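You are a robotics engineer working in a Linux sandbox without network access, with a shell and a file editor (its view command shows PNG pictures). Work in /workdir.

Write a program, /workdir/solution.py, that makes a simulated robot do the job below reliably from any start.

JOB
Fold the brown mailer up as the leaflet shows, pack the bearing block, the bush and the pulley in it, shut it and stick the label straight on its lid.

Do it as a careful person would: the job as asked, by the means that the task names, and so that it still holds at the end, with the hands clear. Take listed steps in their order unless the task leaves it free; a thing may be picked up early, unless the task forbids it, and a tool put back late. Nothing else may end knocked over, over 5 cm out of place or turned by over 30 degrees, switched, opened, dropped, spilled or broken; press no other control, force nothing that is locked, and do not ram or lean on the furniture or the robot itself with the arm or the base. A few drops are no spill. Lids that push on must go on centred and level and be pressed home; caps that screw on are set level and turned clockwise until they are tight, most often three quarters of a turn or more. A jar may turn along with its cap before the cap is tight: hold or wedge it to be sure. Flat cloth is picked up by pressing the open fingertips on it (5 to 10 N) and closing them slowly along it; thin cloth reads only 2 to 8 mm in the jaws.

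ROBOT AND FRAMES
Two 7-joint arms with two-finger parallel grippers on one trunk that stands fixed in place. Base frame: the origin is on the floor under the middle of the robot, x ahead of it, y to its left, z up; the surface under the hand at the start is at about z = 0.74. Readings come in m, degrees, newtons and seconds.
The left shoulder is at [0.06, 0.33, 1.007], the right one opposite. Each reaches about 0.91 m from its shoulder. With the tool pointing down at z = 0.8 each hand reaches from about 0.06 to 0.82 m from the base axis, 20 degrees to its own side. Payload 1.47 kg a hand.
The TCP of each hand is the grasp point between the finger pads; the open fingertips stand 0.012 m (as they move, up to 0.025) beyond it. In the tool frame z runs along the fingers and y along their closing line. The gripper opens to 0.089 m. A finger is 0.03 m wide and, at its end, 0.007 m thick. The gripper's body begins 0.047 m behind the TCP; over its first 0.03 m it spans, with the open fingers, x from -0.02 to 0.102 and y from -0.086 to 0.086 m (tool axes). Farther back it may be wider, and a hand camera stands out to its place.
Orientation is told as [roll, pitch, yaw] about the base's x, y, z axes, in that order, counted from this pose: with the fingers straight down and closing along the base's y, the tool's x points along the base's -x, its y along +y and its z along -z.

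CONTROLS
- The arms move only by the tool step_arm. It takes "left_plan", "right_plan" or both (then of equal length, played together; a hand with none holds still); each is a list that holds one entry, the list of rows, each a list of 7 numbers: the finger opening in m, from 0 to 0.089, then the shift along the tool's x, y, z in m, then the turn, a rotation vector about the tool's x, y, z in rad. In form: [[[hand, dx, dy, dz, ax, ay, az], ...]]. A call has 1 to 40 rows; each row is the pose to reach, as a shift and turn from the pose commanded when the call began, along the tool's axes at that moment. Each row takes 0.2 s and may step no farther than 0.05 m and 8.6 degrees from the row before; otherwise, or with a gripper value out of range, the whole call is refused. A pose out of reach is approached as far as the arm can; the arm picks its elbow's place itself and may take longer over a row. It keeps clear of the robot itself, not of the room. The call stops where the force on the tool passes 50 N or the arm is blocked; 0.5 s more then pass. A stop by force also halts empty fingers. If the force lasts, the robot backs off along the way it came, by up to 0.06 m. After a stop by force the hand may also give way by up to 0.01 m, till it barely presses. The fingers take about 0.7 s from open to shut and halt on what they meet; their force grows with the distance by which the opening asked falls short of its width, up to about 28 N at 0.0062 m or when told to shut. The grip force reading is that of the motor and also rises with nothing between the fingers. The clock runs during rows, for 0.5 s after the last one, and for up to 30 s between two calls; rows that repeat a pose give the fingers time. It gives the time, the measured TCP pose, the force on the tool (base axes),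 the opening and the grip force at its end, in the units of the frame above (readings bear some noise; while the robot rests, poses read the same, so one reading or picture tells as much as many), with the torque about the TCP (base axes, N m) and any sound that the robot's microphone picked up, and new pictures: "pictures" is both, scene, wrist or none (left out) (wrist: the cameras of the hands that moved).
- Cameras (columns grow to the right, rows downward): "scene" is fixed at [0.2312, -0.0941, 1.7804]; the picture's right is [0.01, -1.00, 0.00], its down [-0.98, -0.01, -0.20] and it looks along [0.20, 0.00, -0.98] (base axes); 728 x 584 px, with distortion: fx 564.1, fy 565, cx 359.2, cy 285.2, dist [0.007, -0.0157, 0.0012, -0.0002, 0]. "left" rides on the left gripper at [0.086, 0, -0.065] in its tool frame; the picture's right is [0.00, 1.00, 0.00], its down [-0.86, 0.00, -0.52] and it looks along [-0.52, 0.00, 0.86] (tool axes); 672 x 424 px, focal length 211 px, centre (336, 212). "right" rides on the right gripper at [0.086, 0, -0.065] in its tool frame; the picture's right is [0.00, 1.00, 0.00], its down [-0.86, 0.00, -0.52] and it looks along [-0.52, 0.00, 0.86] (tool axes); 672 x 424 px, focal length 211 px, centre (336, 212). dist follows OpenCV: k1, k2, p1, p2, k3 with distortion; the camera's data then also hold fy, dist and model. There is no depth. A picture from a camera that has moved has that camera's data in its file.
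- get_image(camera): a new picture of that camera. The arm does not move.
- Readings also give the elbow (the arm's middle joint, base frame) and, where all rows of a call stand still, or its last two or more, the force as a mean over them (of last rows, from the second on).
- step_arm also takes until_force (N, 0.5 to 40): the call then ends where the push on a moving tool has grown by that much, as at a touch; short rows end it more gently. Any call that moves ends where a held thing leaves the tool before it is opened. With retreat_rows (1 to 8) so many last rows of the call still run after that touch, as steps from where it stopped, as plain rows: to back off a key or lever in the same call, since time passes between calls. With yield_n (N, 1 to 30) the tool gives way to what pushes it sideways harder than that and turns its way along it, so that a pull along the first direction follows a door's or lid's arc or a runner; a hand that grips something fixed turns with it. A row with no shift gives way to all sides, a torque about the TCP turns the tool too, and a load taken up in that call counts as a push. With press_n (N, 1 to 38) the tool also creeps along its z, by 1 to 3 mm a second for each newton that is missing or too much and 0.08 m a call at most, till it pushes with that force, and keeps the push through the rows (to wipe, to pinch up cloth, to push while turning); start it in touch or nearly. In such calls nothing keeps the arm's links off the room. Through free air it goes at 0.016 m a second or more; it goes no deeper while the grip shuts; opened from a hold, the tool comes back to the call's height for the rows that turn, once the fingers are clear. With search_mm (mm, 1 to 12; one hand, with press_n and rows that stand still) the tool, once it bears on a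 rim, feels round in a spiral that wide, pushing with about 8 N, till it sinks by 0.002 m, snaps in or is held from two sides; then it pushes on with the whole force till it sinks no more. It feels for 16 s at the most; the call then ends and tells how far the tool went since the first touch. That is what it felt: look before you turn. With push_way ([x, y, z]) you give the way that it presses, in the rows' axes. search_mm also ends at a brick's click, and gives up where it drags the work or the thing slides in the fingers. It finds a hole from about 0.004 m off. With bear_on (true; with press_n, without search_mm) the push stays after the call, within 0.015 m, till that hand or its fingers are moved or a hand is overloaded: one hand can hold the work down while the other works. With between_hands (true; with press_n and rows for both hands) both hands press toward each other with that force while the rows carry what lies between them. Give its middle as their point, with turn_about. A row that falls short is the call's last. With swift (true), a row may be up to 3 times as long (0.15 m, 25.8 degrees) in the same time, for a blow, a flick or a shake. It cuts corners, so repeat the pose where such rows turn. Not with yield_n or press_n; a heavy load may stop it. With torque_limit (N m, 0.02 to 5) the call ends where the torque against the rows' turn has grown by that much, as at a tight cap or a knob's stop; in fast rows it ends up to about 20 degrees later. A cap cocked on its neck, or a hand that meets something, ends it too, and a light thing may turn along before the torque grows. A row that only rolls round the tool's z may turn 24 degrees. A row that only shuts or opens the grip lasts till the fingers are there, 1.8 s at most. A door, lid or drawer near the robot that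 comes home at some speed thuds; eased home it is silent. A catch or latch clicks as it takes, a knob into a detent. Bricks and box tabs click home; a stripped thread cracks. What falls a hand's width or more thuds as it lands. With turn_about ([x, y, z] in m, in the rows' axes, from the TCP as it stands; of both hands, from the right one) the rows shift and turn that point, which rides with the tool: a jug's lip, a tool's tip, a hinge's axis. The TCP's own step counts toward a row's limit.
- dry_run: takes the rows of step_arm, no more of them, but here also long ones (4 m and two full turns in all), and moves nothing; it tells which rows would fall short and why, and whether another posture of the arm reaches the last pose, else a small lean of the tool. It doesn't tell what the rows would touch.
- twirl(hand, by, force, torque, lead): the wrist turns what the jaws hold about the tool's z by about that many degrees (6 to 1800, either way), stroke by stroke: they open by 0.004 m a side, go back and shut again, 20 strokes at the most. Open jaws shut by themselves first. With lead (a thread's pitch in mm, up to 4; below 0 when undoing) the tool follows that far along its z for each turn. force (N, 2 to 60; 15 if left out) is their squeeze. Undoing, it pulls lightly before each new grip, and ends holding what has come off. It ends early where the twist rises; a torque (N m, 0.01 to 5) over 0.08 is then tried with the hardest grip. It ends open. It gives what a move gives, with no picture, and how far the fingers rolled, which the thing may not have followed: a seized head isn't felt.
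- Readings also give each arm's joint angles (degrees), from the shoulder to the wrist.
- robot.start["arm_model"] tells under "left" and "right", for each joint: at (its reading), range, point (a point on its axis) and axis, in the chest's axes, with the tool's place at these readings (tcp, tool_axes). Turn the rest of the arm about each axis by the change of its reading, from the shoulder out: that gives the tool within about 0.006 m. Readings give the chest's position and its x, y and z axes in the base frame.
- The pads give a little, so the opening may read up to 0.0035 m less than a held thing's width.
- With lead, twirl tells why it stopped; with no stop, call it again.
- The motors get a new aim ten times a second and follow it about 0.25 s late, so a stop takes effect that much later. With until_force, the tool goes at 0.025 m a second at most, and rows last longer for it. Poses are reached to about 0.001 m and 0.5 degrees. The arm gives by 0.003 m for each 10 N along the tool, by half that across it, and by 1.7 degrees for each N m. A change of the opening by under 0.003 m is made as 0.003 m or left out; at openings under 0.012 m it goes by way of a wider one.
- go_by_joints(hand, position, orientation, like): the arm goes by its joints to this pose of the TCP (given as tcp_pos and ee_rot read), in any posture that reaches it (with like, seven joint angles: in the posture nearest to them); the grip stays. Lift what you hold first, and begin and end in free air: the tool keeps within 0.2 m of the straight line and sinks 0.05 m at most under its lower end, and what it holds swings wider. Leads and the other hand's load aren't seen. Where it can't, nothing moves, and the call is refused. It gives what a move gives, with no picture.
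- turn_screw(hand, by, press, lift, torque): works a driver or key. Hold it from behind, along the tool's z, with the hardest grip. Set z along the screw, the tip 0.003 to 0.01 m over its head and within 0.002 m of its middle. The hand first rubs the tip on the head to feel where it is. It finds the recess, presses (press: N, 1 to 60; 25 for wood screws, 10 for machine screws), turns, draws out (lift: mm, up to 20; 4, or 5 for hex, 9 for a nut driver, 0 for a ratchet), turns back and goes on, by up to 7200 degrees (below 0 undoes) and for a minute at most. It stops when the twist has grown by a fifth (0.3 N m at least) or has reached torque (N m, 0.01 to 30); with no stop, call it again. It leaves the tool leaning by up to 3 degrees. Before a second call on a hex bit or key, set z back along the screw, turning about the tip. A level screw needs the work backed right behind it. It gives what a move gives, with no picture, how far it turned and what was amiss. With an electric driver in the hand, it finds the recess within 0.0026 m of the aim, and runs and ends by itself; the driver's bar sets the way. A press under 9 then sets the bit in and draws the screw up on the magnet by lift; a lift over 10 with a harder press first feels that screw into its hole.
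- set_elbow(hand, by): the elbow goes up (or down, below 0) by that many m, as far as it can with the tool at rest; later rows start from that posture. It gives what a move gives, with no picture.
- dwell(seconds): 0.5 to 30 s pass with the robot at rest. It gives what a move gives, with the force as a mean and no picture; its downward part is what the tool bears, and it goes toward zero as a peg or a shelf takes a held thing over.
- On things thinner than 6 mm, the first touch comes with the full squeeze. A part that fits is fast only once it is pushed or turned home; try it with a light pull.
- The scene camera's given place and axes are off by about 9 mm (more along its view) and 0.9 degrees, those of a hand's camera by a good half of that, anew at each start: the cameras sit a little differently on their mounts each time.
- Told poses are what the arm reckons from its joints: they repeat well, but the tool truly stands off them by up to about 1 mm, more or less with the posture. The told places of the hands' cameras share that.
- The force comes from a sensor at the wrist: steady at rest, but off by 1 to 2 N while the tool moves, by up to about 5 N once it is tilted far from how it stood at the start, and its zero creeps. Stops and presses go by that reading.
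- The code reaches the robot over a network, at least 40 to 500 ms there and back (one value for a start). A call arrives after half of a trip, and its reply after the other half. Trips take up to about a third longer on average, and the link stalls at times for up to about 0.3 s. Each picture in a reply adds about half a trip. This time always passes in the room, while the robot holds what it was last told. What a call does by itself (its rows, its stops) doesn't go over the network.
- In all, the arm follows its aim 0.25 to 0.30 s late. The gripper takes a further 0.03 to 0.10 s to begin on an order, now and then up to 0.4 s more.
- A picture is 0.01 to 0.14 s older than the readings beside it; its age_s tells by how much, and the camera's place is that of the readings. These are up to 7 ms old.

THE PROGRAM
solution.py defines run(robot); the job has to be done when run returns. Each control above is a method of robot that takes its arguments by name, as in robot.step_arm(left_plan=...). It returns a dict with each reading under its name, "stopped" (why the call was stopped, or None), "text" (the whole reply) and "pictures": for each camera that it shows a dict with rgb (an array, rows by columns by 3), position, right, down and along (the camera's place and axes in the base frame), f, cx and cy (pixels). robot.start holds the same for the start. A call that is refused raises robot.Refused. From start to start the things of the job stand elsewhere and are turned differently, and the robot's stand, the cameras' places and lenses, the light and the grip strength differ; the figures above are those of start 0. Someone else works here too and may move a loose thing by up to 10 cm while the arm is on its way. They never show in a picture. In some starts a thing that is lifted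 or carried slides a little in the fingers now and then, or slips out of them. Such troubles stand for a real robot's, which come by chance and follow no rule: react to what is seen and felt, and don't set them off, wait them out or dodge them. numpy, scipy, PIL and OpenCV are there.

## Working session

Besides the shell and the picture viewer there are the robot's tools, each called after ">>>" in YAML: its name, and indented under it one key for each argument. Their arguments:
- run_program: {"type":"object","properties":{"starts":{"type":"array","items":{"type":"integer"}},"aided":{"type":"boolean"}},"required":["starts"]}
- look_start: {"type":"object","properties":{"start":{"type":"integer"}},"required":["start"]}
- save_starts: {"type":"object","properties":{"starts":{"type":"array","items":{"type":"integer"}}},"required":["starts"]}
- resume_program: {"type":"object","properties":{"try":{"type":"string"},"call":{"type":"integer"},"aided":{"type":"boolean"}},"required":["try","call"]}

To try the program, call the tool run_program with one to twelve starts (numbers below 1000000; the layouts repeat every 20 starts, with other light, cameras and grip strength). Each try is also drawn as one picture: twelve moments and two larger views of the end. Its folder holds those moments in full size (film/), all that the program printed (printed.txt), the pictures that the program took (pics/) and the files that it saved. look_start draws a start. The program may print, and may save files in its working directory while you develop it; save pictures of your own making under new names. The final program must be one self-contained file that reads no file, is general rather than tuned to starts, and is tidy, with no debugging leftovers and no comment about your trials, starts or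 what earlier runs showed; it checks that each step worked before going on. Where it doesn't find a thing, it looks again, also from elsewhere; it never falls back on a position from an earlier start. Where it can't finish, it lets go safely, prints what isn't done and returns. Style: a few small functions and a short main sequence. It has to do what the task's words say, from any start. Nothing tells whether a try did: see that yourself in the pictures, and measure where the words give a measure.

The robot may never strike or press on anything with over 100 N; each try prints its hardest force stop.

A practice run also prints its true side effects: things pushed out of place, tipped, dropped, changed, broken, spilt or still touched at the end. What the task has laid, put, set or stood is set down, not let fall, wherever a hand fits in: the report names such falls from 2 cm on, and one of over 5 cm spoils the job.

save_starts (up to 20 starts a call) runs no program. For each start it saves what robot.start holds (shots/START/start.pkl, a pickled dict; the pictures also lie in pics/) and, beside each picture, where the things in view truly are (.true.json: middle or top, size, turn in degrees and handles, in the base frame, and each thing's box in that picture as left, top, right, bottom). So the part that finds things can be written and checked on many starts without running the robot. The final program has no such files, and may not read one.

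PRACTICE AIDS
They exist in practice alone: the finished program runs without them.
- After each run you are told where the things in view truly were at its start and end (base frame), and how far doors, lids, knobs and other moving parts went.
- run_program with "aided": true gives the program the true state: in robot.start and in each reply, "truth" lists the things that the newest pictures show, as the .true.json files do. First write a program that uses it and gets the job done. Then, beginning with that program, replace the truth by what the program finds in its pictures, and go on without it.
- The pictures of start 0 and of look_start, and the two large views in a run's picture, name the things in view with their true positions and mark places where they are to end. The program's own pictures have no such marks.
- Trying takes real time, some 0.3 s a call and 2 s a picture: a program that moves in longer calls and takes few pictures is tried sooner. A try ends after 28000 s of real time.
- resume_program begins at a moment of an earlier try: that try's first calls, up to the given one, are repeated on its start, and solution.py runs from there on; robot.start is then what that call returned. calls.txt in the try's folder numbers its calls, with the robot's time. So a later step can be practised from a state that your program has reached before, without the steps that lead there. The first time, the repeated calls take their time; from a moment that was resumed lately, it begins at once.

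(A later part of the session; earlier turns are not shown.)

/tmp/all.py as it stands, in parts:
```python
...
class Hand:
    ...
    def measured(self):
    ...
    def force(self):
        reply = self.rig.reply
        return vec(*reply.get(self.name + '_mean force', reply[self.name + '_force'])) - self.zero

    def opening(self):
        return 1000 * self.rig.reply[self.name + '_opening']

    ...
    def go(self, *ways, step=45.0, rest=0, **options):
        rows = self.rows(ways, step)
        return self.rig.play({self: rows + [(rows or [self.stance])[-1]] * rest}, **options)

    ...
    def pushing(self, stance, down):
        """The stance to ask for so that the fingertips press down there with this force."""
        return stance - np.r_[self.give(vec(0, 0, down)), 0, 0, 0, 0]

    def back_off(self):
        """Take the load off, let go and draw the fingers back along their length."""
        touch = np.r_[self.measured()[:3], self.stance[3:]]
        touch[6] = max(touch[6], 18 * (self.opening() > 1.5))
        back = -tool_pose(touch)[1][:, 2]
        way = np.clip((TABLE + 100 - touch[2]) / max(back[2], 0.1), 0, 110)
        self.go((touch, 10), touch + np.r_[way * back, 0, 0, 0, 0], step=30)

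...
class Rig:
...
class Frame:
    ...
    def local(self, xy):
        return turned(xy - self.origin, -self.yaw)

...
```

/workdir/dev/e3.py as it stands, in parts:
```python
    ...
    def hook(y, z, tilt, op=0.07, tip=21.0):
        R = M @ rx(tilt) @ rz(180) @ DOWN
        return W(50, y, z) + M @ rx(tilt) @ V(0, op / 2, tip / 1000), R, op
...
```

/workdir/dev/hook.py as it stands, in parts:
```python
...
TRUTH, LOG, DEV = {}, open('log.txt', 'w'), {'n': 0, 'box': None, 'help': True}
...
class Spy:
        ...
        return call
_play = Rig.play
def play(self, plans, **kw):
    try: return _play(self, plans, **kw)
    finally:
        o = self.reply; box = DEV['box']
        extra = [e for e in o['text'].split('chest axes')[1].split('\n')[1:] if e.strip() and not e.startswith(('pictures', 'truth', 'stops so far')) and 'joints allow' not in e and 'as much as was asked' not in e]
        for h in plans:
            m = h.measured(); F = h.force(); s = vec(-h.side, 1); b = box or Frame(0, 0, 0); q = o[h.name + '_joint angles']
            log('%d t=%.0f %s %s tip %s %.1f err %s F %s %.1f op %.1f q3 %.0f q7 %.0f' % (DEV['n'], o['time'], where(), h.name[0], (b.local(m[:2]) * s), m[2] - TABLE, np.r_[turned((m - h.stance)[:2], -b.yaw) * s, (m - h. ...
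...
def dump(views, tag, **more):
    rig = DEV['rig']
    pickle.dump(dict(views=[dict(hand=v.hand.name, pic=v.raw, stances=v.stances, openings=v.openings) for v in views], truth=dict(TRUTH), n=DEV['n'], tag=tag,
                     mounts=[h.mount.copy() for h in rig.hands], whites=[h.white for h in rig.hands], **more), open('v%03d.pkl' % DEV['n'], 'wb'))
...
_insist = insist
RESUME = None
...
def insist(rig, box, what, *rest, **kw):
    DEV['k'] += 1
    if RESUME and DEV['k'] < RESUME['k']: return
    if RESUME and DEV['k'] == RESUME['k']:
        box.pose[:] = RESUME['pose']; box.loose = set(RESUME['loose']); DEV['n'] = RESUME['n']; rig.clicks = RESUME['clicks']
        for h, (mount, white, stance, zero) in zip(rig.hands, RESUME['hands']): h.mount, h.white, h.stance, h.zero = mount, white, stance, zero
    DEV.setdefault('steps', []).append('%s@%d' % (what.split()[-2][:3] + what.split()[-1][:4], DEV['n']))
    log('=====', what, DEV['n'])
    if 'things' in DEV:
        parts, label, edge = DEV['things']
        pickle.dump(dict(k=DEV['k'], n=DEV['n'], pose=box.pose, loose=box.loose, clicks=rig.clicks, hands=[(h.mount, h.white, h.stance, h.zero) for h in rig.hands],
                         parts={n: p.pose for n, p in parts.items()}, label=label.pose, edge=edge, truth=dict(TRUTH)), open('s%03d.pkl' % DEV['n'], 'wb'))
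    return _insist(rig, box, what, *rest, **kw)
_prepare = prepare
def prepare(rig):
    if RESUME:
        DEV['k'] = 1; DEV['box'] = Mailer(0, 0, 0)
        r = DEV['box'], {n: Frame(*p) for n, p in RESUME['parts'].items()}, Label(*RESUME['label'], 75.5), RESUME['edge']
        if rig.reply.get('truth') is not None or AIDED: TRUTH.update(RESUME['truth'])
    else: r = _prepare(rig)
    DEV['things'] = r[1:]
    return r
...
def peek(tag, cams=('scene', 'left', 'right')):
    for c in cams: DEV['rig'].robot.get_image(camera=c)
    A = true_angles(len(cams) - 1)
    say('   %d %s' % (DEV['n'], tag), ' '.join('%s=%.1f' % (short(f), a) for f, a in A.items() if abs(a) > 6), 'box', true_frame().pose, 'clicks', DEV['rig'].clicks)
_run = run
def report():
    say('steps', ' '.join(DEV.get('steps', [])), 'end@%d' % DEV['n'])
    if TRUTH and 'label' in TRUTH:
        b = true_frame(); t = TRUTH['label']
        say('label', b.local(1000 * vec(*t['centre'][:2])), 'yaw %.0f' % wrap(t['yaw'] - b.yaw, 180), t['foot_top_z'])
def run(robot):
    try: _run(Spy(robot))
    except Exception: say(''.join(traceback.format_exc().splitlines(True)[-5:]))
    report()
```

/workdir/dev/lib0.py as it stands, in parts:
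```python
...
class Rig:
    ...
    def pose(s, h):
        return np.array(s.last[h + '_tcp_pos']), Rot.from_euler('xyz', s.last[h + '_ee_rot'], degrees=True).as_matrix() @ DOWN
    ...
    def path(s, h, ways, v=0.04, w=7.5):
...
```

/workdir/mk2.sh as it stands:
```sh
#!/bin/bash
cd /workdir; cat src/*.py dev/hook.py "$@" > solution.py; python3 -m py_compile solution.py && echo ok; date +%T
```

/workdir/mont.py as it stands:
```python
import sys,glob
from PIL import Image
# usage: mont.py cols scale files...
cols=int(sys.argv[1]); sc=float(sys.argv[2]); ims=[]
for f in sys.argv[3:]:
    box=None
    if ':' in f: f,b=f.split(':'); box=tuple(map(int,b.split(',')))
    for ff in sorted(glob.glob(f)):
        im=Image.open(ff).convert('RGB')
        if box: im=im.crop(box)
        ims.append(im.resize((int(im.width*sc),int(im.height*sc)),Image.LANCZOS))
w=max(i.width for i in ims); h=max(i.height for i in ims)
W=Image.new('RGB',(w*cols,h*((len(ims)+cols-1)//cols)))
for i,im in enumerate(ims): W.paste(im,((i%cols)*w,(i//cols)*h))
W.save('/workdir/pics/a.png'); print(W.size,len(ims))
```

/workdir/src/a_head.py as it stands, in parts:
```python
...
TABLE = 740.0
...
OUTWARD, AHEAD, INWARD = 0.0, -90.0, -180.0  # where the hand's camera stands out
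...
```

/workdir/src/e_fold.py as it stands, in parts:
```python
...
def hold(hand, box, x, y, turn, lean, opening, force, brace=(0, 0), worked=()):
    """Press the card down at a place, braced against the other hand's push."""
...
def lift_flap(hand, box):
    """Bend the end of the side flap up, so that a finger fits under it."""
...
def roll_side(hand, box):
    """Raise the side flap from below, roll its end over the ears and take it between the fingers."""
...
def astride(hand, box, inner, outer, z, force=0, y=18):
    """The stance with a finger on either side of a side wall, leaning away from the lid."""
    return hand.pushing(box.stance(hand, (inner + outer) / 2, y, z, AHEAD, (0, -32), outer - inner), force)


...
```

```bash
cd /workdir && grep -n "lock a side" -A48 runs/079_start1/log.txt | cut -c1-210 | head -110
```

```text
157:===== lock a side wall 154
158-155 t=358 hold<close_side r tip [35.2 -0.1] 16.2 err [ 0.2 -0.1 -0.1] F [-0.1 -0.3] -0.5 op 20.3 q3 22 q7 40 
159-156 t=359 hold<close_side r tip [34.8 -0.3] 5.1 err [-0.2 -0.3  0.3] F [0.5 0.4] 1.2 op 20.3 q3 21 q7 40 
160-157 t=362 bear<hold r tip [40.5 -0.3] 1.2 err [-1.5 -8.1 15.5] F [6.9 0.2] 28.1 op 22.4 q3 21 q7 40 
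161-158 t=364 bear<hold r tip [40.8 -0.3] 0.9 err [-6.3 -8.9 18.1] F [-0.3 -1.5] 29.0 op 23.1 q3 22 q7 39 
162-159 t=364 LOOK confirm<hold [0.87]  at [460.  -12.   83.7] tilt 0 err [-0.2  2.2 -0.5] fw=66/67 bw=63/61 feR=73/76 feL=76/76 beR=69/73 beL=75/76
163-160 t=368 lift_flap<close_side l tip [240.1  -0.2] 120.4 err [ 0.1 -0.2  0.4] F [ 0.  -0.2] 0.3 op 24.1 q3 -14 q7 7 
164-161 t=370 lever<lift_flap l tip [226.    0.5] 12.7 err [0.5 0.5 0. ] F [-0.1 -0.6] -0.6 op 24.1 q3 -16 q7 -16 
165-162 t=372 lever<lift_flap l tip [217.9   0.4] 3.2 err [-0.6  0.4  0.5] F [0.2 0.5] 0.7 op 24.1 q3 -15 q7 -16 
166-163 t=374 bear<lever l tip [216.4   0.6] 3.0 err [2.1 0.1 0.7] F [3.5 0.2] 0.8 op 24.8 q3 -15 q7 -16 
167-164 t=375 bear<lever l tip [215.9   0.6] 2.8 err [ 4.1 -0.3  1. ] F [6.5 0.7] 2.2 op 25.2 q3 -15 q7 -15 
168-165 t=377 bear<lever l tip [215.9   0.5] 3.0 err [ 4.8 -0.7  1. ] F [7.  1.1] 2.8 op 25.2 q3 -15 q7 -15 
169-166 t=378 bear<lever l tip [215.7   0.4] 3.0 err [ 5.2 -1.2  0.7] F [8.  0.2] 2.4 op 25.5 q3 -15 q7 -15 
170-167 t=380 lever<lift_flap l tip [188.    0.7] 55.3 err [ 3.1 -2.2  3.6] F [ 5.  -1.8] 5.4 op 24.8 q3 -16 q7 -5 
171-168 t=382 lever<lift_flap l tip [210.2   0.3] 65.1 err [0.2 0.3 0.4] F [-0.1  0.5] 0.6 op 24.1 q3 -17 q7 -8 
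172-169 t=383 lift_flap<close_side l tip [248.8   1. ] 62.9 err [0.3 1.  0.3] F [0.2 0.7] 0.7 op 24.1 q3 -19 q7 -13 
173-170 t=385 roll_side<close_side l tip [219.1   1.1] 12.7 err [0.  1.1 0.5] F [0.  0.3] 0.9 op 36.0 q3 -14 q7 -32 
174-171 t=391 roll_side<close_side l tip [47.9  0.7] 111.8 err [0.2 0.7 0.5] F [0.4 0.1] 1.8 op 36.0 q3 -6 q7 1 
175-172 t=397 roll_side<close_side l tip [81.   0.4] 37.9 err [-0.2  0.4  0.9] F [-0.3  0.4] 1.9 op 42.3 q3 -14 q7 21 
176-174 t=401 back_off<draw_walls r tip [54.9 -1.4] 100.1 err [0.3 0.7 0.1] F [ 0.6 -0. ] -0.1 op 19.2 q3 25 q7 34 
177-175 t=406 draw_walls<close_side r tip [102.5   0.1] 72.1 err [-0.5  0.1  0.1] F [0.3 0.1] 0.5 op 65.5 q3 26 q7 130 
178-176 t=408 draw_walls<close_side r tip [103.7   1.3] 54.8 err [-0.8 -0.8  3.6] F [0.4 0.9] 8.3 op 67.9 q3 26 q7 131 
179-177 t=427 draw_walls<close_side r tip [100.4   0.9] 43.3 err [-1.  -3.7  8. ] F [ 2.  -0.5] 15.4 op 16.1 q3 25 q7 132 
180-178 t=430 seat_side<close_side l tip [89.2 16.3] 29.1 err [-0.3 -1.7  3.2] F [ 1.3 -2.1] 5.2 op 24.8 q3 -10 q7 12 
181-179 t=433 seat_side<close_side l tip [86.2 14.4] 18.3 err [ -2.9 -11.2  17.1] F [ 2.8 -0.2] 30.9 op 39.5 q3 -10 q7 12 
182-180 t=436 seat_side<close_side l tip [96. 19.] 23.9 err [0.8 1.  0.9] F [2.4 0.9] 1.5 op 10.1 q3 -9 q7 11 
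183-181 t=439 seat_side<close_side l tip [96.4 17.4] 19.2 err [-2.2 -7.8 17.3] F [3.  2.8] 33.3 op 10.1 q3 -9 q7 11 
184-182 t=441 seat_side<close_side l tip [95.1 16.3] 17.5 err [-3.5 -8.8 16.3] F [3.8 4.4] 30.9 op 12.9 q3 -9 q7 10 
185-183 t=443 seat_side<close_side l tip [93.1 18.6] 26.1 err [0.6 0.6 0.1] F [2.2 1.5] -0.3 op 16.8 q3 -9 q7 12 
186-184 t=446 seat_side<close_side l tip [87.9 15.3] 16.8 err [ -1.2 -10.2  15.6] F [5.6 1.8] 28.7 op 39.5 q3 -9 q7 12 
187-185 t=449 seat_side<close_side l tip [96.2 17.8] 23.3 err [ 1.  -0.2  0.4] F [3.1 0.8] 0.6 op 9.5 q3 -8 q7 12 
188-186 t=452 seat_side<close_side l tip [96.3 16. ] 18.8 err [-2.3 -9.2 16.9] F [3.1 1.4] 32.2 op 10.1 q3 -9 q7 12 
189-187 t=454 seat_side<close_side l tip [95.8 15.3] 15.9 err [-2.8 -9.8 14.8] F [ 1.  -0.8] 25.4 op 11.2 q3 -8 q7 11 heard: click, click
190-188 t=456 back_off<stand_back r tip [100.   2.] 99.8 err [ 0.2  1.  -0.2] F [ 0.1 -0.1] 0.2 op 16.8 q3 26 q7 128 
191-189 t=458 back_off<stand_back l tip [ 95.8 -36.9] 101.0 err [0.1 0.4 1. ] F [-0.   0.7] 0.6 op 17.5 q3 -8 q7 13 
192-190 t=462 stand_back<inspect l tip [201.1   4.4] 170.4 err [0.1 0.5 0.4] F [-0.2  0.4] 0.9 op 88.6 q3 -23 q7 110 
193-190 t=462 stand_back<inspect r tip [195.8 -44.1] 169.7 err [-0.4 -0.4 -0.3] F [0.2 0.3] 0.2 op 88.9 q3 19 q7 105 
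194-192 t=462 LOOK inspect<close_side [0.67, 0.76]  at [458.  -12.   84.2] tilt 0 err [ 0.9  0.1 -0.2] fw=92/-99 bw=88/-99 feR=70/76 feL=46/90 beR=68/-99 beL=74/90 owL=89/90 rL=93/87 iwL=88/93
195:===== lock a side wall 192
196-193 t=469 hold_wall<close_side l tip [93.7 17.3] 31.6 err [-1.5 -0.7  3.6] F [0.2 1.5] 7.1 op 9.5 q3 -16 q7 9 
197-194 t=472 hold_wall<close_side l tip [94.5 17. ] 18.9 err [-2.5 -4.5 10.5] F [1.2 2.5] 20.6 op 9.5 q3 -16 q7 9 
198-195 t=472 LOOK confirm<hold_wall [0.75]  at [459.  -12.   83.7] tilt 0 err [ 1.  0. -0.] fw=90/91 bw=88/88 feR=69/-99 beR=68/-99 iwL=90/93
199-196 t=478 press_ear<close_side r tip [65.9 28.7] 32.4 err [-0.1 -0.3  0. ] F [ 0.3 -0.7] -0.4 op 0.0 q3 26 q7 34 
200-197 t=480 press_ear<close_side r tip [70.  15.4] 107.3 err [-0.   0.4  0.9] F [-0.1  0. ] -0.7 op 0.0 q3 26 q7 34 
201-198 t=484 press_ear<close_side r tip [ 65.8 -29. ] 26.0 err [-0.2  0.  -0. ] F [0.2 0.7] -0.3 op 0.0 q3 22 q7 46 
202-199 t=486 press_ear<close_side r tip [ 69.8 -14.2] 100.2 err [-0.2  0.8  0.2] F [-0.  -0.3] -0.4 op 0.0 q3 25 q7 42 
203-200 t=487 lift_flap<close_side r tip [240.5   0.3] 120.2 err [0.5 0.3 0.2] F [ 0.1 -0.1] -0.2 op 24.1 q3 15 q7 16 
204-201 t=490 lever<lift_flap r tip [225.9   0.3] 12.5 err [ 0.4  0.3 -0.1] F [-0.  -0.4] -0.7 op 24.1 q3 11 q7 -1 
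205-202 t=491 lever<lift_flap r tip [218.5   0.4] 3.1 err [0.1 0.4 0.5] F [-0.1  0.2] 0.3 op 24.1 q3 12 q7 -1 
206-203 t=493 bear<lever r tip [216.8   0.6] 3.0 err [1.9 0.8 0.4] F [3.3 0.6] 1.0 op 24.8 q3 12 q7 0 
207-204 t=494 bear<lever r tip [216.4   0.3] 2.9 err [3.5 0.3 0.3] F [5.2 1.2] 1.4 op 25.2 q3 12 q7 1 
208-205 t=496 bear<lever r tip [215.5   0.2] 3.1 err [ 3.7 -0.3  0.7] F [7.5 1.1] 3.4 op 25.2 q3 12 q7 1 
209-206 t=498 bear<lever r tip [215.2   0.7] 3.1 err [ 3.8 -0.1  0.1] F [6.3 0.7] 1.3 op 25.2 q3 12 q7 1 
210-207 t=500 lever<lift_flap r tip [188.6   1.2] 54.8 err [ 2.6 -0.8  2.2] F [5.  1.4] 4.6 op 24.8 q3 13 q7 8 
211-208 t=501 lever<lift_flap r tip [209.8   0.2] 64.4 err [-0.2  0.2 -0.3] F [-0.2  0.3] 0.2 op 24.1 q3 11 q7 4 
212-209 t=502 lift_flap<close_side r tip [247.8   0.6] 62.9 err [-0.6  0.6  0.3] F [0.1 0.4] 0.5 op 24.1 q3 8 q7 -2 
213-210 t=504 roll_side<close_side r tip [219.3  -0.3] 12.4 err [ 0.2 -0.3  0.3] F [-0.1  0.2] 0.3 op 36.4 q3 7 q7 -25 
214-211 t=510 roll_side<close_side r tip [47.1  0.8] 111.7 err [-0.6  0.8  0.4] F [1.6 0. ] 1.7 op 36.4 q3 18 q7 13 
215-212 t=516 roll_side<close_side r tip [81.3  0.3] 37.4 err [0.  0.3 0.4] F [-0.3 -0. ] 1.8 op 42.3 q3 11 q7 41 
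216-214 t=522 seat_side<close_side r tip [89.6 18. ] 26.2 err [ 0.1 -0.   0.3] F [-2.6  0.4] 0.5 op 22.7 q3 15 q7 27 
217-215 t=524 seat_side<close_side r tip [86.8 14.5] 16.7 err [-3.6 -9.7 14.7] F [0.1 1.5] 30.3 op 37.1 q3 14 q7 27 
218-216 t=527 seat_side<close_side r tip [95.3 17.8] 24.0 err [ 0.  -0.2  1. ] F [-0.6  0.8] 2.2 op 9.5 q3 14 q7 26 
219-217 t=530 seat_side<close_side r tip [95.3 16.1] 17.8 err [-4.6 -7.8 15. ] F [-1.   1.8] 32.0 op 9.5 q3 14 q7 26 heard: click, click
220-218 t=532 seat_side<close_side r tip [94.3 15.2] 15.7 err [-5.4 -8.6 13.7] F [-1.3  3.2] 29.8 op 11.9 q3 14 q7 26 
221-219 t=534 back_off<stand_back l tip [ 94.4 -36.7] 110.3 err [-0.7 -2.1 10.3] F [-0.1  0.4] -0.5 op 17.8 q3 -16 q7 11 
222-220 t=536 back_off<stand_back r tip [ 95.4 -37.9] 99.7 err [ 0.8 -0.2 -0.3] F [-0.4  0.3] 0.9 op 17.8 q3 13 q7 26 
223-221 t=540 stand_back<inspect l tip [200.3   2.5] 178.8 err [-0.7  0.2  8.8] F [0.2 0.3] 0.0 op 88.9 q3 -31 q7 112 
224-221 t=540 stand_back<inspect r tip [197.6 -41.8] 169.5 err [ 1.1  0.3 -0.5] F [-0.2  0.4] 1.0 op 88.9 q3 3 q7 106 
225-224 t=542 LOOK inspect<close_side [0.8, 0.8]  at [462.  -12.   84.2] tilt 0 err [ 1.2  0.2 -0.1] fw=91/-99 bw=90/-99 feR=90/90 beR=90/-99 owR=88/90 rR=93/90 rL=90/86 iwR=88/90
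226-===== pack the bearing block 224
227-225 t=547 pack_part<run l tip [200.6  -0.1] 140.0 err [-0.4 -0.5  0. ] F [ 0.  -0.2] 0.1 op 88.9 q3 -0 q7 18 
228-226 t=550 pick<pack_part l tip [358.9  39.5] 121.8 err [ 0.2 -0.   0.5] F [ 0.4 -0.2] -0.3 op 88.9 q3 -11 q7 -2 
229-227 PART find_part<pick bearing block true [451. 350. 748.] tilt 0 inbox [357.8  47.5] err [-2. -1.  0.]
230-228 t=552 pick<pack_part l tip [357.4  40.2] 27.4 err [-0.1 -0.2  0.1] F [-0.2 -0.2] -0.1 op 67.9 q3 -10 q7 -4 
231-229 t=554 pick<pack_part l tip [357.6  40. ] 5.5 err [ 0.1 -0.5 -0.3] F [-0.1 -0.2] -0.2 op 67.9 q3 -10 q7 -5 
232-230 t=555 pick<pack_part l tip [357.1  40.2] 5.6 err [-0.4 -0.2 -0.2] F [-0.   0.1] -0.2 op 38.1 q3 -10 q7 -5 
233-231 t=556 pick<pack_part l tip [357.4  39.6] 36.0 err [-0.2 -0.9  0.2] F [-0.1  0.1] -1.2 op 38.1 q3 -10 q7 -4 
234-232 t=560 pack_part<run l tip [ 43.4 -12.1] 88.0 err [-0.3 -1.1  0.3] F [-0.   0.2] -1.3 op 38.1 q3 4 q7 36 
235-233 t=560 LOOK confirm<pack_part [0.68]  at [462.  -12.   84.2] tilt 0 err [ 1.1  0.  -0.1] rL=90/86
236-234 t=563 set_down<pack_part l tip [48.9 -6.7] 26.0 err [ 0.4 -0.7 -0.2] F [-0.1  0.3] -1.4 op 38.1 q3 4 q7 37 
237-235 t=565 set_down<pack_part l tip [50.  -7.1] 10.0 err [ 0.2 -1.1 -0.2] F [-0.   0.1] -1.3 op 38.1 q3 4 q7 38 
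238-236 t=567 set_down<pack_part l tip [50.3 -6.5] 10.4 err [ 0.5 -0.5  0.2] F [-0.2  0.1] -0.2 op 45.1 q3 4 q7 38 
239-237 t=569 set_down<pack_part l tip [ 42.2 -31.2] 108.9 err [ 0.  -0.2 -0. ] F [ 0.  -0.1] -0.2 op 45.1 q3 4 q7 35 
240-238 t=573 stand_back<inspect l tip [201.3  -0.2] 170.1 err [ 0.3 -0.8  0.1] F [-0.1 -0.1] -0.1 op 88.9 q3 -9 q7 109 
241-238 t=573 stand_back<inspect r tip [197.5 -40.3] 169.7 err [ 0.6  0.1 -0.3] F [ 0.1 -0.2] -0.1 op 88.9 q3 3 q7 106 
242-240 t=573 LOOK inspect<pack_part [0.62, 0.72]  at [462.  -12.   84.2] tilt 0 err [ 1.4  0.7 -0.4] rL=90/86
243-241 t=577 packed<pack_part l tip [ 60.1 -30.2] 170.1 err [ 0.1 -0.2  0.1] F [-0.4 -0.1] -0.2 op 88.9 q3 -1 q7 116 
```

```bash
cd /workdir && R=runs/085_start0/pics; python3 mont.py 3 2.0 $R/188_scene.png:210,150,480,340 $R/196_scene.png:210,150,480,340 $R/208_scene.png:210,150,480,340 && cp pics/a.png pics/b.png && python3 mont.py 2 1.2 $R/189_left.png $R/190_right.png $R/197_left.png $R/198_right.png  $R/209_left.png $R/210_right.png
```

```text
(1620, 380) 3
(1612, 1524) 6
```

View /workdir/pics/a.png

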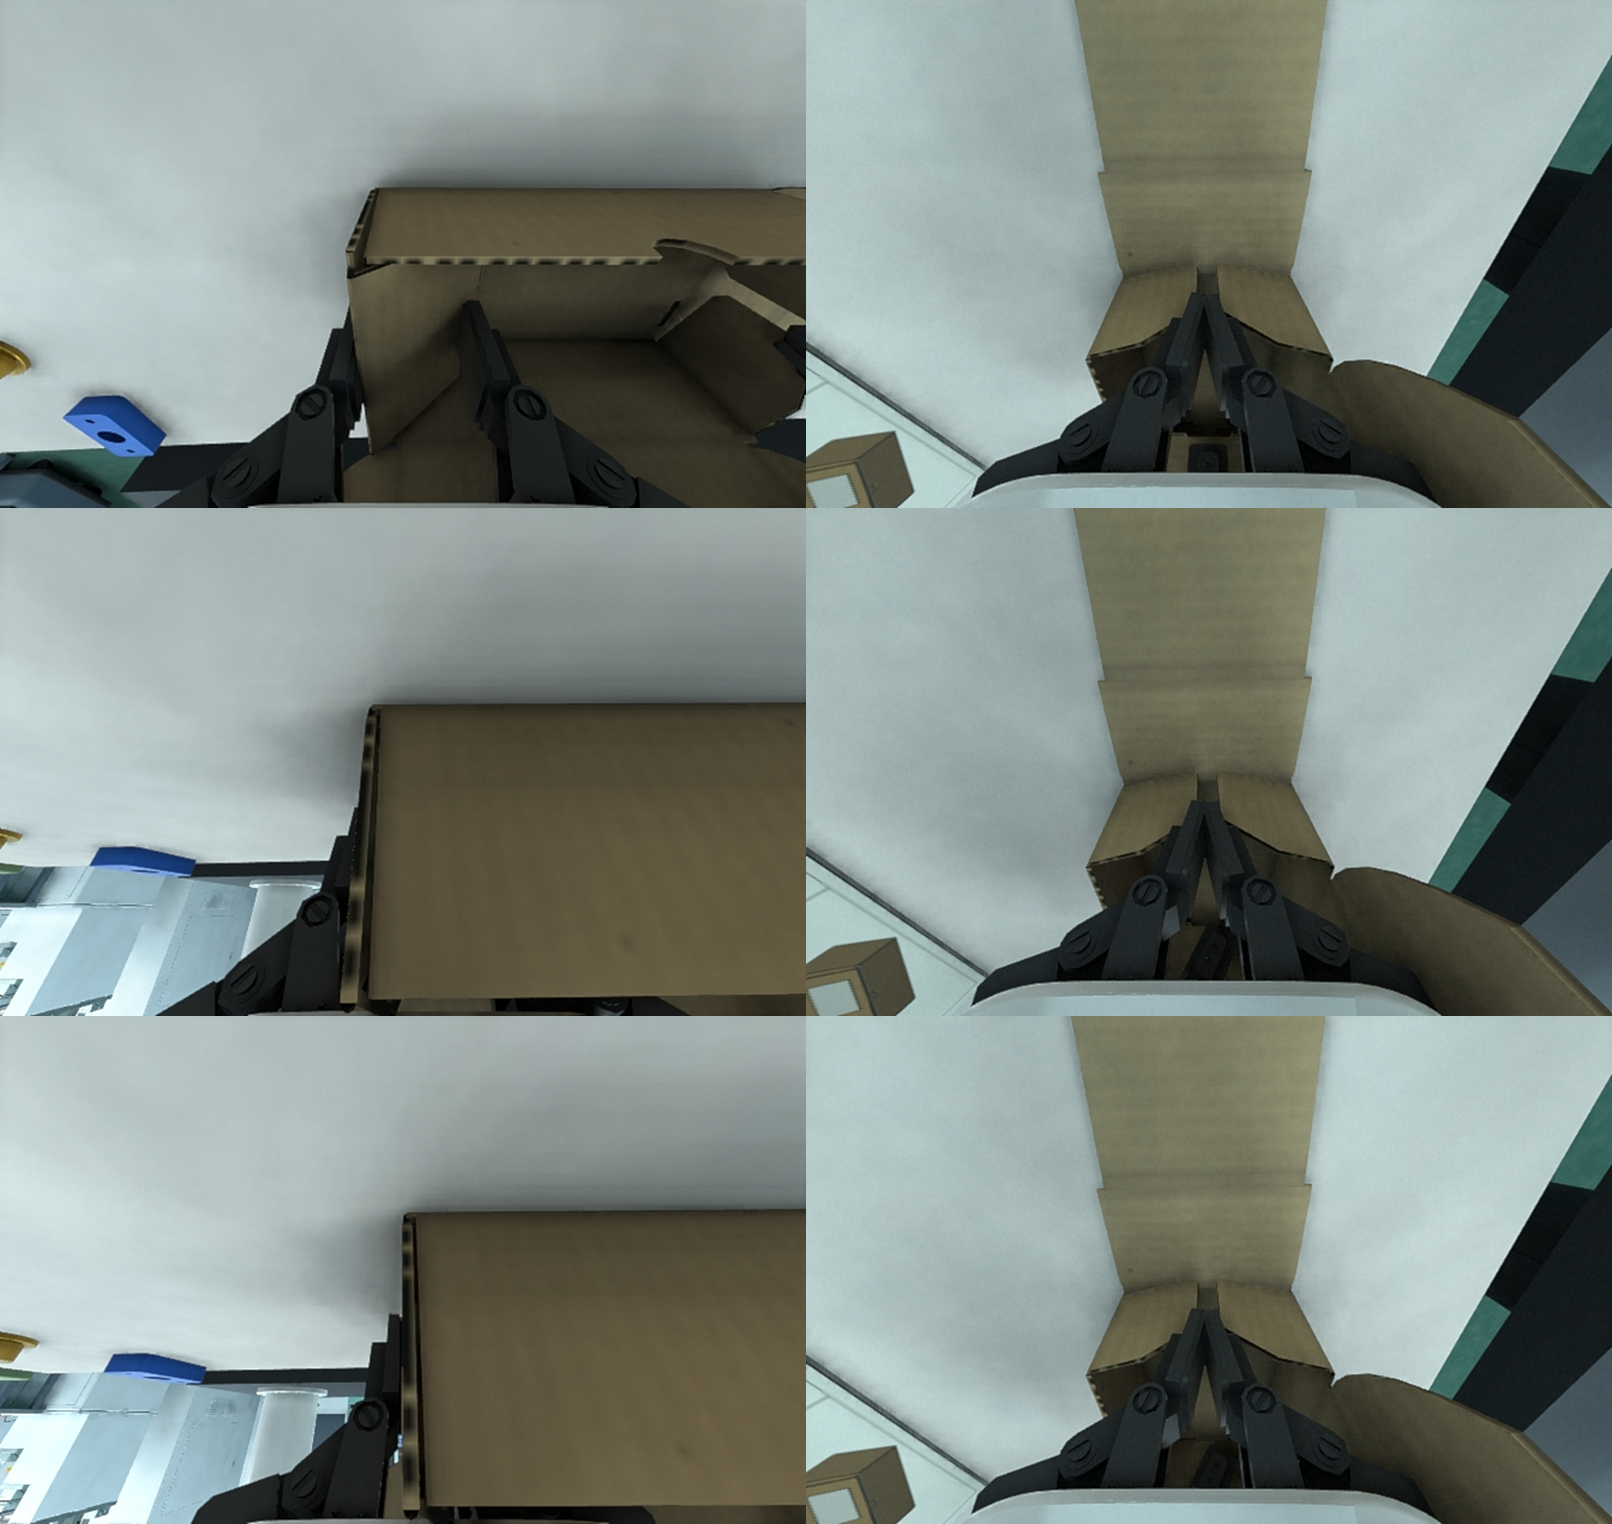

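```bash
cd /workdir && python3 - <<'E'
s=open('dev/hook.py').read()
s=s.replace("""        o = self.reply; box = DEV['box']
""","""        o = self.reply; box = DEV['box']; keep()
""")
s=s.replace("""_play = Rig.play
""","""STATES = {}
def state():
    rig, box = DEV['rig'], DEV['box']; parts, label, edge = DEV['things']
    return dict(k=DEV['k'], n=DEV['n'], pose=box.pose.copy(), loose=set(box.loose), clicks=rig.clicks, hands=[(h.mount.copy(), h.white, h.stance.copy(), h.zero.copy()) for h in rig.hands],
                parts={n: p.pose.copy() for n, p in parts.items()}, label=label.pose.copy(), edge=edge, truth=dict(TRUTH))
def keep():
    if 'things' in DEV: STATES[DEV['n']] = state()
def restore(rig, box):
    box.pose[:] = RESUME['pose']; box.loose = set(RESUME['loose']); DEV['n'] = RESUME['n']; rig.clicks = RESUME['clicks']
    for h, (mount, white, stance, zero) in zip(rig.hands, RESUME['hands']): h.mount, h.white, h.stance, h.zero = mount, white, stance, zero
_play = Rig.play
""")
a=s.index("    if RESUME and DEV['k'] == RESUME['k']:"); b=s.index("    DEV.setdefault('steps'")
s=s[:a]+"    if RESUME and DEV['k'] == RESUME['k']: restore(rig, box)\n"+s[b:]
a=s.index("    if 'things' in DEV:\n        parts, label, edge = DEV['things']\n        pickle"); b=s.index("    return _insist(")
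s=s[:a]+"    keep()\n"+s[b:]
s=s.replace("""def report():
""","""def report():
    pickle.dump(STATES, open('states.pkl', 'wb'))
""")
s=s.replace("""    try: _run(Spy(robot))
    except Exception:""","""    try:
        if 'experiment' in globals():
            rig = Rig(Spy(robot)); box, parts, label, edge = prepare(rig); restore(rig, box); DEV['k'] = RESUME['k']
            experiment(rig, box, parts, label, edge)
        else: _run(Spy(robot))
    except Exception:""")
open('dev/hook.py','w').write(s)
E
cat > mk3.sh <<'E'
#!/bin/bash
# usage: mk3.sh NNN_startS CALL [extra files]
cd /workdir; r=runs/$1; n=$2; shift; shift
python3 - $r $n > /tmp/res.py <<'P'
import base64,sys,pickle,os
r,n=sys.argv[1],int(sys.argv[2])
f='%s/s%03d.pkl'%(r,n)
b=open(f,'rb').read() if os.path.exists(f) else pickle.dumps(pickle.load(open(r+'/states.pkl','rb'))[n])
print('import base64; AIDED = True; RESUME = pickle.loads(base64.b64decode(%r))' % base64.b64encode(b))
P
./mk2.sh /tmp/res.py "$@"
E
cat > dev/x5.py <<'E'
def experiment(rig, box, parts, label, edge):
    hand, holder = rig.left, rig.right
    hold(holder, box, 35, 0, AHEAD, (8, 0), 20, 30)
    lift_flap(hand, box)
    peek('lifted', ('scene',))
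    roll_side(hand, box)
    peek('rolled', ('scene', 'right'))
    def stance(x, z, opening, force=0):
        return holder.pushing(box.stance(holder, x, 0, z, OUTWARD, (0, 0), opening), force)
    holder.back_off()
    holder.go(box.stance(holder, 150, 0, 130, AHEAD, opening=20), box.stance(holder, 150, 0, 130, OUTWARD, opening=66), stance(103, 110, 66), stance(103, 72, 66), rest=1)
    peek('above')
    for w in ((103, 63, 66), (103, 59, 66, 4), (103, 56, 66, 8), (102, 53, 48, 10), (100, 49, 30, 13), (98, 46, 16, 18)):
        holder.go(stance(*w), step=4, rest=2)
        peek('%s z %.1f F %s' % (w, holder.measured()[2] - TABLE, holder.force()))
    hand.go(*[astride(hand, box, *way) for way in ((64, 101, 30, 0, 12), (70, 101, 19), (78, 101, 18))], step=6, rest=2)
E
./mk3.sh 079_start0 130 dev/x5.py
```

```text
ok
13:28:03
```

>>> resume_program:
  try: "079_start0"
  call: 130
  aided: true

```text
start 0: the program ran to its end; ended at 312 s after 51 calls; force stops 0; side effects: ship box left front ear is still touched; ship box right side is still touched; ship box right inner is still touched; ship box left dust is still touched; ship box left back ear is still touched; picture: runs/087_start0/film.png
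truly, at the start (base frame, m): brown mailer middle [0.572, -0.072, 0.741], turned 42.0 degrees; bearing block middle [0.329, 0.185, 0.748], turned -83.0 degrees; brown mailer inside top [0.57, -0.069, 0.743], turned 42.0 degrees; bush middle [0.418, 0.24, 0.748], turned 10.0 degrees; pulley middle [0.518, 0.296, 0.748], turned -79.0 degrees; label middle [0.547, -0.437, 0.815], turned -103.0 degrees; brown mailer left front ear middle [0.539, -0.214, 0.741], turned to -0.0 degrees (shut 90.0, open 0.0); brown mailer left outer wall middle [0.475, -0.159, 0.741], turned to -0.0 degrees (shut 90.0, open 0.0); brown mailer left wall top middle [0.449, -0.182, 0.741], turned to 0.0 degrees (shut 90.0, open 0.0); brown mailer front wall middle [0.629, -0.136, 0.741], turned to 0.0 degrees (shut 90.0, open 0.0); brown mailer left inner wall middle [0.424, -0.205, 0.741], turned to 0.0 degrees (shut 90.0, open 0.0); label feeder middle [0.596, -0.449, 0.777], turned -103.0 degrees; brown mailer left back ear middle [0.428, -0.088, 0.741], turned to 0.0 degrees (shut 90.0, open 0.0); brown mailer back wall middle [0.515, -0.008, 0.741], turned to -0.0 degrees (shut 90.0, open 0.0); brown mailer right front ear middle [0.717, -0.056, 0.741], turned to -0.0 degrees (shut 90.0, open 0.0); brown mailer tuck flap middle [0.406, 0.114, 0.741], turned to -0.0 degrees (shut 90.0, open 0.0)
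truly, at the end (base frame, m): brown mailer middle [0.467, -0.012, 0.741], turned 86.0 degrees; bearing block middle [0.332, 0.34, 0.748], turned 0.0 degrees; brown mailer inside top [0.463, -0.012, 0.743], turned 86.0 degrees; bush middle [0.428, 0.38, 0.748], turned 12.0 degrees; label middle [0.547, -0.437, 0.815], turned -103.0 degrees; brown mailer right inner wall middle [0.473, 0.072, 0.782], turned to 133.9 degrees (shut 90.0, open 0.0); brown mailer right outer wall middle [0.474, 0.086, 0.773], turned to 90.4 degrees (shut 90.0, open 0.0); brown mailer right wall top middle [0.474, 0.084, 0.808], turned to 25.5 degrees (shut 90.0, open 0.0); brown mailer right front ear middle [0.504, 0.08, 0.771], turned to 90.0 degrees (shut 90.0, open 0.0); brown mailer left back ear middle [0.427, -0.11, 0.773], turned to 75.0 degrees (shut 90.0, open 0.0); brown mailer left front ear middle [0.489, -0.114, 0.771], turned to 77.4 degrees (shut 90.0, open 0.0); brown mailer left outer wall middle [0.457, -0.142, 0.742], turned to 0.1 degrees (shut 90.0, open 0.0); brown mailer left lid wing middle [0.398, -0.117, 0.857], turned to -2.0 degrees (shut 90.0, open 0.0); brown mailer left wall top middle [0.454, -0.176, 0.742], turned to -0.4 degrees (shut 90.0, open 0.0); brown mailer right lid wing middle [0.415, 0.102, 0.857], turned to -1.2 degrees (shut 90.0, open 0.0); brown mailer front wall middle [0.52, -0.016, 0.773], turned to 91.5 degrees (shut 90.0, open 0.0)
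truly, parts that move: brown mailer left front ear turns from 90 (shut) to 0 (open) degrees: -0 at the start, -0 to 77.4 on the way, 77.4 at the end; brown mailer left outer wall turns from 90 (shut) to 0 (open) degrees: -0 at the start, -0 to 0.1 on the way, 0.1 at the end; brown mailer left wall top turns from 90 (shut) to 0 (open) degrees: 0 at the start, -0.4 to 0 on the way, -0.4 at the end; brown mailer front wall turns from 90 (shut) to 0 (open) degrees: 0 at the start, 0 to 91.5 on the way, 91.5 at the end; brown mailer left inner wall turns from 90 (shut) to 0 (open) degrees: 0 at the start, 0 to 0.4 on the way, 0.4 at the end; brown mailer left back ear turns from 90 (shut) to 0 (open) degrees: 0 at the start, 0 to 75 on the way, 75 at the end; brown mailer back wall turns from 90 (shut) to 0 (open) degrees: -0 at the start, -0 to 62.5 on the way, 61.4 at the end; brown mailer right front ear turns from 90 (shut) to 0 (open) degrees: -0 at the start, -0 to 90 on the way, 90 at the end
   145 lifted fw=67.0 bw=62.5 feR=74.9 beR=73.5 iwL=15.5 box [468.  -15.   85.4] clicks 0
   150 rolled fw=65.7 bw=61.4 feR=74.9 feL=89.0 beR=73.5 beL=89.0 owL=89.0 rL=11.7 iwL=121.8 box [468.  -15.   85.4] clicks 0
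   156 above fw=65.7 feR=74.8 feL=88.9 beR=73.4 beL=88.9 owL=88.8 rL=9.6 iwL=121.9 box [468.  -12.   85.4] clicks 0
   160 (103, 63, 66) z 64.0 F [ 0.1 -0.4  3.1] fw=65.7 feR=74.8 feL=88.9 beR=72.7 beL=88.9 owL=88.8 rL=9.6 iwL=121.9 box [468.  -12.   85.4] clicks 0
   164 (103, 59, 66, 4) z 60.6 F [ 0.6 -1.5  8.9] feR=75.4 feL=89.2 beR=73.4 beL=89.2 owL=89.2 rL=9.5 iwL=121.5 box [468.  -12.   85.4] clicks 0
   168 (103, 56, 66, 8) z 54.9 F [-1.2 -0.3  8.2] feR=75.2 feL=89.3 beR=73.1 beL=89.2 owL=89.2 rL=9.2 iwL=121.9 box [468.  -12.   85.4] clicks 0
   172 (102, 53, 48, 10) z 49.9 F [-0.6 -0.9  6.5] feR=74.2 feL=89.4 beR=72.2 beL=89.2 owL=88.9 rL=9.2 iwL=122.2 box [468.  -12.   85.4] clicks 0
   176 (100, 49, 30, 13) z 46.2 F [-0.5 -2.6 10.4] feR=76.0 feL=89.5 beR=73.5 beL=89.3 owL=89.0 rL=9.1 iwL=122.2 box [468.  -12.   85.4] clicks 0
   180 (98, 46, 16, 18) z 43.6 F [-1.9 -4.3 18.1] feR=77.1 feL=89.4 beR=74.7 beL=89.4 owL=88.9 rL=9.1 iwL=122.1 box [468.  -12.   85.4] clicks 0
steps  end@181
label [-417.3 -113.6] yaw -8 [0.815, 0.816]
```

```bash
cd /workdir && cat > dev/x6.py <<'E'
def experiment(rig, box, parts, label, edge):
    hand = rig.left
    def st(inner, outer, z, force=0, y=18, lean=32):
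        return hand.pushing(box.stance(hand, (inner + outer) / 2, y, z, AHEAD, (0, -lean), outer - inner), force)
    def work(*ways, step=6):
        hand.go(*[st(*way) for way in ways], step=step, rest=2)
        m = hand.measured()
        peek('%s tip %s %.1f F %s op %.1f' % (ways[-1], box.local(m[:2]), m[2] - TABLE, hand.force(), hand.opening()), ('scene',))
    rig.clicks = 0
    work((78, 101, 13, 15), (68, 105, 10, 22), (66, 105, 9, 25))
    for inner in (74, 80, 84, 87, 90, 93):
        work((inner, 103 if inner < 85 else 101, 9, 25), step=2)
        if rig.clicks: break
    if not rig.clicks:
        work((84, 101, 18))
        for y in (26, 33):
            work((84, 101, 18, 0, y), (84, 101, 9, 25, y))
            work((92, 99, 9, 25, y), step=2)
            if rig.clicks: break
E
./mk3.sh 087_start0 181 dev/x6.py
```

```text
ok
13:31:10
```

>>> resume_program:
  try: "087_start0"
  call: 181
  aided: true

```text
start 0: the program ran to its end; ended at 338 s after 24 calls; force stops 0; side effects: ship box left front ear is still touched; ship box right side is still touched; ship box right roll is still touched; ship box right inner is still touched; ship box left dust is still touched; ship box left back ear is still touched; picture: runs/088_start0/film.png
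truly, at the start (base frame, m): brown mailer middle [0.572, -0.072, 0.741], turned 42.0 degrees; bearing block middle [0.329, 0.185, 0.748], turned -83.0 degrees; brown mailer inside top [0.57, -0.069, 0.743], turned 42.0 degrees; bush middle [0.418, 0.24, 0.748], turned 10.0 degrees; pulley middle [0.518, 0.296, 0.748], turned -79.0 degrees; label middle [0.547, -0.437, 0.815], turned -103.0 degrees; brown mailer left front ear middle [0.539, -0.214, 0.741], turned to -0.0 degrees (shut 90.0, open 0.0); brown mailer left outer wall middle [0.475, -0.159, 0.741], turned to -0.0 degrees (shut 90.0, open 0.0); brown mailer left wall top middle [0.449, -0.182, 0.741], turned to 0.0 degrees (shut 90.0, open 0.0); brown mailer front wall middle [0.629, -0.136, 0.741], turned to 0.0 degrees (shut 90.0, open 0.0); brown mailer left inner wall middle [0.424, -0.205, 0.741], turned to 0.0 degrees (shut 90.0, open 0.0); label feeder middle [0.596, -0.449, 0.777], turned -103.0 degrees; brown mailer left back ear middle [0.428, -0.088, 0.741], turned to 0.0 degrees (shut 90.0, open 0.0); brown mailer back wall middle [0.515, -0.008, 0.741], turned to -0.0 degrees (shut 90.0, open 0.0); brown mailer right front ear middle [0.717, -0.056, 0.741], turned to -0.0 degrees (shut 90.0, open 0.0); brown mailer tuck flap middle [0.406, 0.114, 0.741], turned to -0.0 degrees (shut 90.0, open 0.0)
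truly, at the end (base frame, m): brown mailer middle [0.462, -0.011, 0.741], turned 88.0 degrees; bearing block middle [0.332, 0.34, 0.748], turned 0.0 degrees; brown mailer inside top [0.458, -0.011, 0.743], turned 88.0 degrees; label middle [0.547, -0.437, 0.815], turned -103.0 degrees; brown mailer right inner wall middle [0.465, 0.078, 0.776], turned to 101.5 degrees (shut 90.0, open 0.0); brown mailer right outer wall middle [0.465, 0.088, 0.773], turned to 89.4 degrees (shut 90.0, open 0.0); brown mailer right back ear middle [0.433, 0.085, 0.773], turned to 89.4 degrees (shut 90.0, open 0.0); brown mailer right wall top middle [0.465, 0.085, 0.806], turned to 72.1 degrees (shut 90.0, open 0.0); brown mailer right front ear middle [0.494, 0.083, 0.771], turned to 89.5 degrees (shut 90.0, open 0.0); brown mailer left front ear middle [0.489, -0.112, 0.771], turned to 76.2 degrees (shut 90.0, open 0.0); brown mailer left back ear middle [0.427, -0.111, 0.773], turned to 75.0 degrees (shut 90.0, open 0.0); brown mailer left outer wall middle [0.458, -0.141, 0.742], turned to 0.5 degrees (shut 90.0, open 0.0); brown mailer left lid wing middle [0.399, -0.119, 0.857], turned to -1.8 degrees (shut 90.0, open 0.0); brown mailer left wall top middle [0.457, -0.176, 0.742], turned to -0.4 degrees (shut 90.0, open 0.0); brown mailer right lid wing middle [0.406, 0.101, 0.857], turned to -1.1 degrees (shut 90.0, open 0.0); brown mailer back wall middle [0.407, -0.009, 0.773], turned to 87.3 degrees (shut 90.0, open 0.0)
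truly, parts that move: brown mailer left front ear turns from 90 (shut) to 0 (open) degrees: -0 at the start, -0 to 77.8 on the way, 76.2 at the end; brown mailer left outer wall turns from 90 (shut) to 0 (open) degrees: -0 at the start, -0 to 0.5 on the way, 0.5 at the end; brown mailer left wall top turns from 90 (shut) to 0 (open) degrees: 0 at the start, -0.4 to 0 on the way, -0.4 at the end; brown mailer front wall turns from 90 (shut) to 0 (open) degrees: 0 at the start, 0 to 67 on the way, 65.7 at the end; brown mailer left inner wall turns from 90 (shut) to 0 (open) degrees: 0 at the start, 0 to 0.4 on the way, 0.4 at the end; brown mailer left back ear turns from 90 (shut) to 0 (open) degrees: 0 at the start, 0 to 75.3 on the way, 75 at the end; brown mailer back wall turns from 90 (shut) to 0 (open) degrees: -0 at the start, -0 to 87.3 on the way, 87.3 at the end; brown mailer right front ear turns from 90 (shut) to 0 (open) degrees: -0 at the start, -0 to 90 on the way, 89.5 at the end
   183 (66, 105, 9, 25) tip [86.7 13.7] 17.9 F [-0.4  2.3 32.2] op 39.6 feR=77.5 feL=89.5 beR=75.1 beL=89.5 owL=89.6 rL=72.5 iwL=85.9 box [467.  -12.   85.4] clicks 0
   185 (74, 103, 9, 25) tip [87.7 14.1] 17.4 F [ 2.4 -1.3 27.6] op 29.3 feR=77.6 feL=89.5 beR=75.2 beL=89.4 owL=89.2 rL=74.0 iwL=86.4 box [467.  -12.   85.4] clicks 0
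   187 (80, 103, 9, 25) tip [90.7 14.6] 17.3 F [ 1.2 -0.9 28.1] op 24.7 feR=77.6 feL=89.4 beR=75.2 beL=89.4 owL=88.8 rL=75.8 iwL=89.4 box [467.  -12.   85.4] clicks 0
   189 (84, 103, 9, 25) tip [91.9 14.6] 17.1 F [ 2.3 -3.1 27.2] op 22.1 feR=77.6 feL=89.4 beR=75.2 beL=89.4 owL=89.0 rL=75.0 iwL=92.8 box [467.  -12.   85.4] clicks 0
   191 (87, 101, 9, 25) tip [93.8 14.8] 17.4 F [ 0.9 -0.3 29.1] op 18.5 feR=77.7 feL=89.5 beR=75.3 beL=89.4 owL=89.2 rL=75.2 iwL=96.1 box [467.  -12.   85.4] clicks 0
   193 (90, 101, 9, 25) tip [94.2 14.8] 17.4 F [ 1.  -1.1 30.1] op 17.5 feR=77.8 feL=89.5 beR=75.3 beL=89.4 owL=89.3 rL=74.3 iwL=97.6 box [467. -12.  86.] clicks 0
   195 (93, 101, 9, 25) tip [94.1 14.6] 17.6 F [ 1.1 -2.7 29.8] op 17.3 feR=77.8 feL=89.5 beR=75.3 beL=89.4 owL=89.3 rL=73.7 iwL=98.6 box [467. -12.  86.] clicks 0
   197 (84, 101, 18) tip [93.7 18.2] 25.7 F [-0.7  1.2  0.9] op 17.3 feR=77.6 feL=89.6 beR=75.3 beL=89.7 owL=90.1 rL=58.9 iwL=111.1 box [466. -12.  86.] clicks 0
   199 (84, 101, 9, 25, 26) tip [94.  22.9] 17.7 F [-1.7  2.7 31.3] op 17.5 feR=76.9 feL=89.5 beR=75.1 beL=89.5 owL=89.8 rL=70.5 iwL=100.8 box [464.  -11.   87.1] clicks 0
   201 (92, 99, 9, 25, 26) tip [95.4 22.9] 17.6 F [-1.3  1.6 31.5] op 16.3 feR=76.9 feL=89.5 beR=75.1 beL=89.4 owL=89.5 rL=71.7 iwL=102.2 box [464.  -11.   87.1] clicks 0
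   203 (84, 101, 9, 25, 33) tip [94.1 31.4] 17.5 F [-4.1  2.7 32.4] op 18.7 feR=76.3 feL=89.5 beR=75.1 beL=89.4 owL=89.2 rL=73.6 iwL=97.5 box [462.  -11.   88.3] clicks 0
   205 (92, 99, 9, 25, 33) tip [95.  30.9] 17.3 F [-4.3  0.6 32. ] op 17.3 feR=76.2 feL=89.5 beR=75.0 beL=89.4 owL=89.4 rL=72.1 iwL=101.4 box [462.  -11.   88.3] clicks 0
steps  end@205
label [-423.3  -97.7] yaw -11 [0.815, 0.816]
```

```bash
cd /workdir && cat rect.py | head -40; ls runs/079_start0/pics | head -60; grep -n "LOOK" runs/079_start0/log.txt | head -8 | cut -c1-170
```

```text
import cv2, numpy as np
C={1:[(424.5,15),(659.5,102.5),(555,310.5),(353,199)],5:[(539,29),(762,160),(589,388),(391,238)],
 2:[(439,90),(611,175),(527,332),(378,226)],3:[(483,121),(639,223),(531,385),(409,259)],11:[(473,123),(647,247),(533,398),(402,260)],15:[(513,-10),(698,94),(575,278),(420,150)]}
out=[]
for s,c in C.items():
    im=cv2.imread(f'shots/{s}/pics/000_scene.png')
    H=cv2.getPerspectiveTransform(np.float32(c),np.float32([(0,0),(640,0),(640,560),(0,560)]))
    out.append(cv2.warpPerspective(im,H,(640,560),flags=cv2.INTER_CUBIC))
cv2.imwrite('pics/leafs.png',np.vstack([np.hstack(out[:3]),np.hstack(out[3:])]))
000_left.json
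000_left.png
000_right.json
000_right.png
000_scene.json
000_scene.png
003_left.json
003_left.png
004_right.json
004_right.png
006_left.json
006_left.png
007_right.json
007_right.png
010_left.json
010_left.png
023_left.json
023_left.png
037_left.json
037_left.png
052_left.json
052_left.png
060_left.json
060_left.png
061_right.json
061_right.png
065_left.json
065_left.png
070_left.json
070_left.png
071_right.json
071_right.png
078_left.json
078_left.png
093_left.json
093_left.png
104_left.json
104_left.png
110_left.json
110_left.png
111_right.json
111_right.png
116_left.json
116_left.png
123_left.json
123_left.png
124_right.json
124_right.png
130_left.json
130_left.png
141_left.json
141_left.png
142_right.json
142_right.png
148_right.json
148_right.png
159_left.json
159_left.png
160_right.json
160_right.png
46:42 t=66 LOOK confirm<drag [0.83]  at [572.  -72.   41.3] tilt 0 err [ 0.3 -0.6  0.2] 
51:49 t=84 LOOK inspect<prepare [0.76, 0.78]  at [480.  -21.   76.7] tilt 0 err [ 0.6 -0.4  0. ] 
54:52 t=90 LOOK confirm<drag [0.77]  at [480.  -21.   76.7] tilt 0 err [ 0.5 -0.9 -0. ] 
59:57 t=100 LOOK inspect<prepare [0.75, 0.76]  at [467.  -14.   85.4] tilt 0 err [ 0.3  0.  -0.2] 
65:62 t=108 LOOK confirm<hold [0.74]  at [467.  -14.   85.4] tilt 0 err [ 0.3  0.2 -0.3] 
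77:74 t=128 LOOK confirm<hold [0.57]  at [468.  -15.   85.4] tilt 0 err [ 0.3  0.2 -0.1] bw=24/24
86:83 t=144 LOOK confirm<stand_front [0.56]  at [468.  -15.   85.4] tilt 0 err [ 0.9 -0.1  0. ] fw=32/32 bw=25/24
92:89 t=159 LOOK inspect<stand_walls [0.44, 0.66]  at [463.  -15.   85.5] tilt 25 err [ 0.1 -7.   0.1] fw=68/70 bw=28/-99
```

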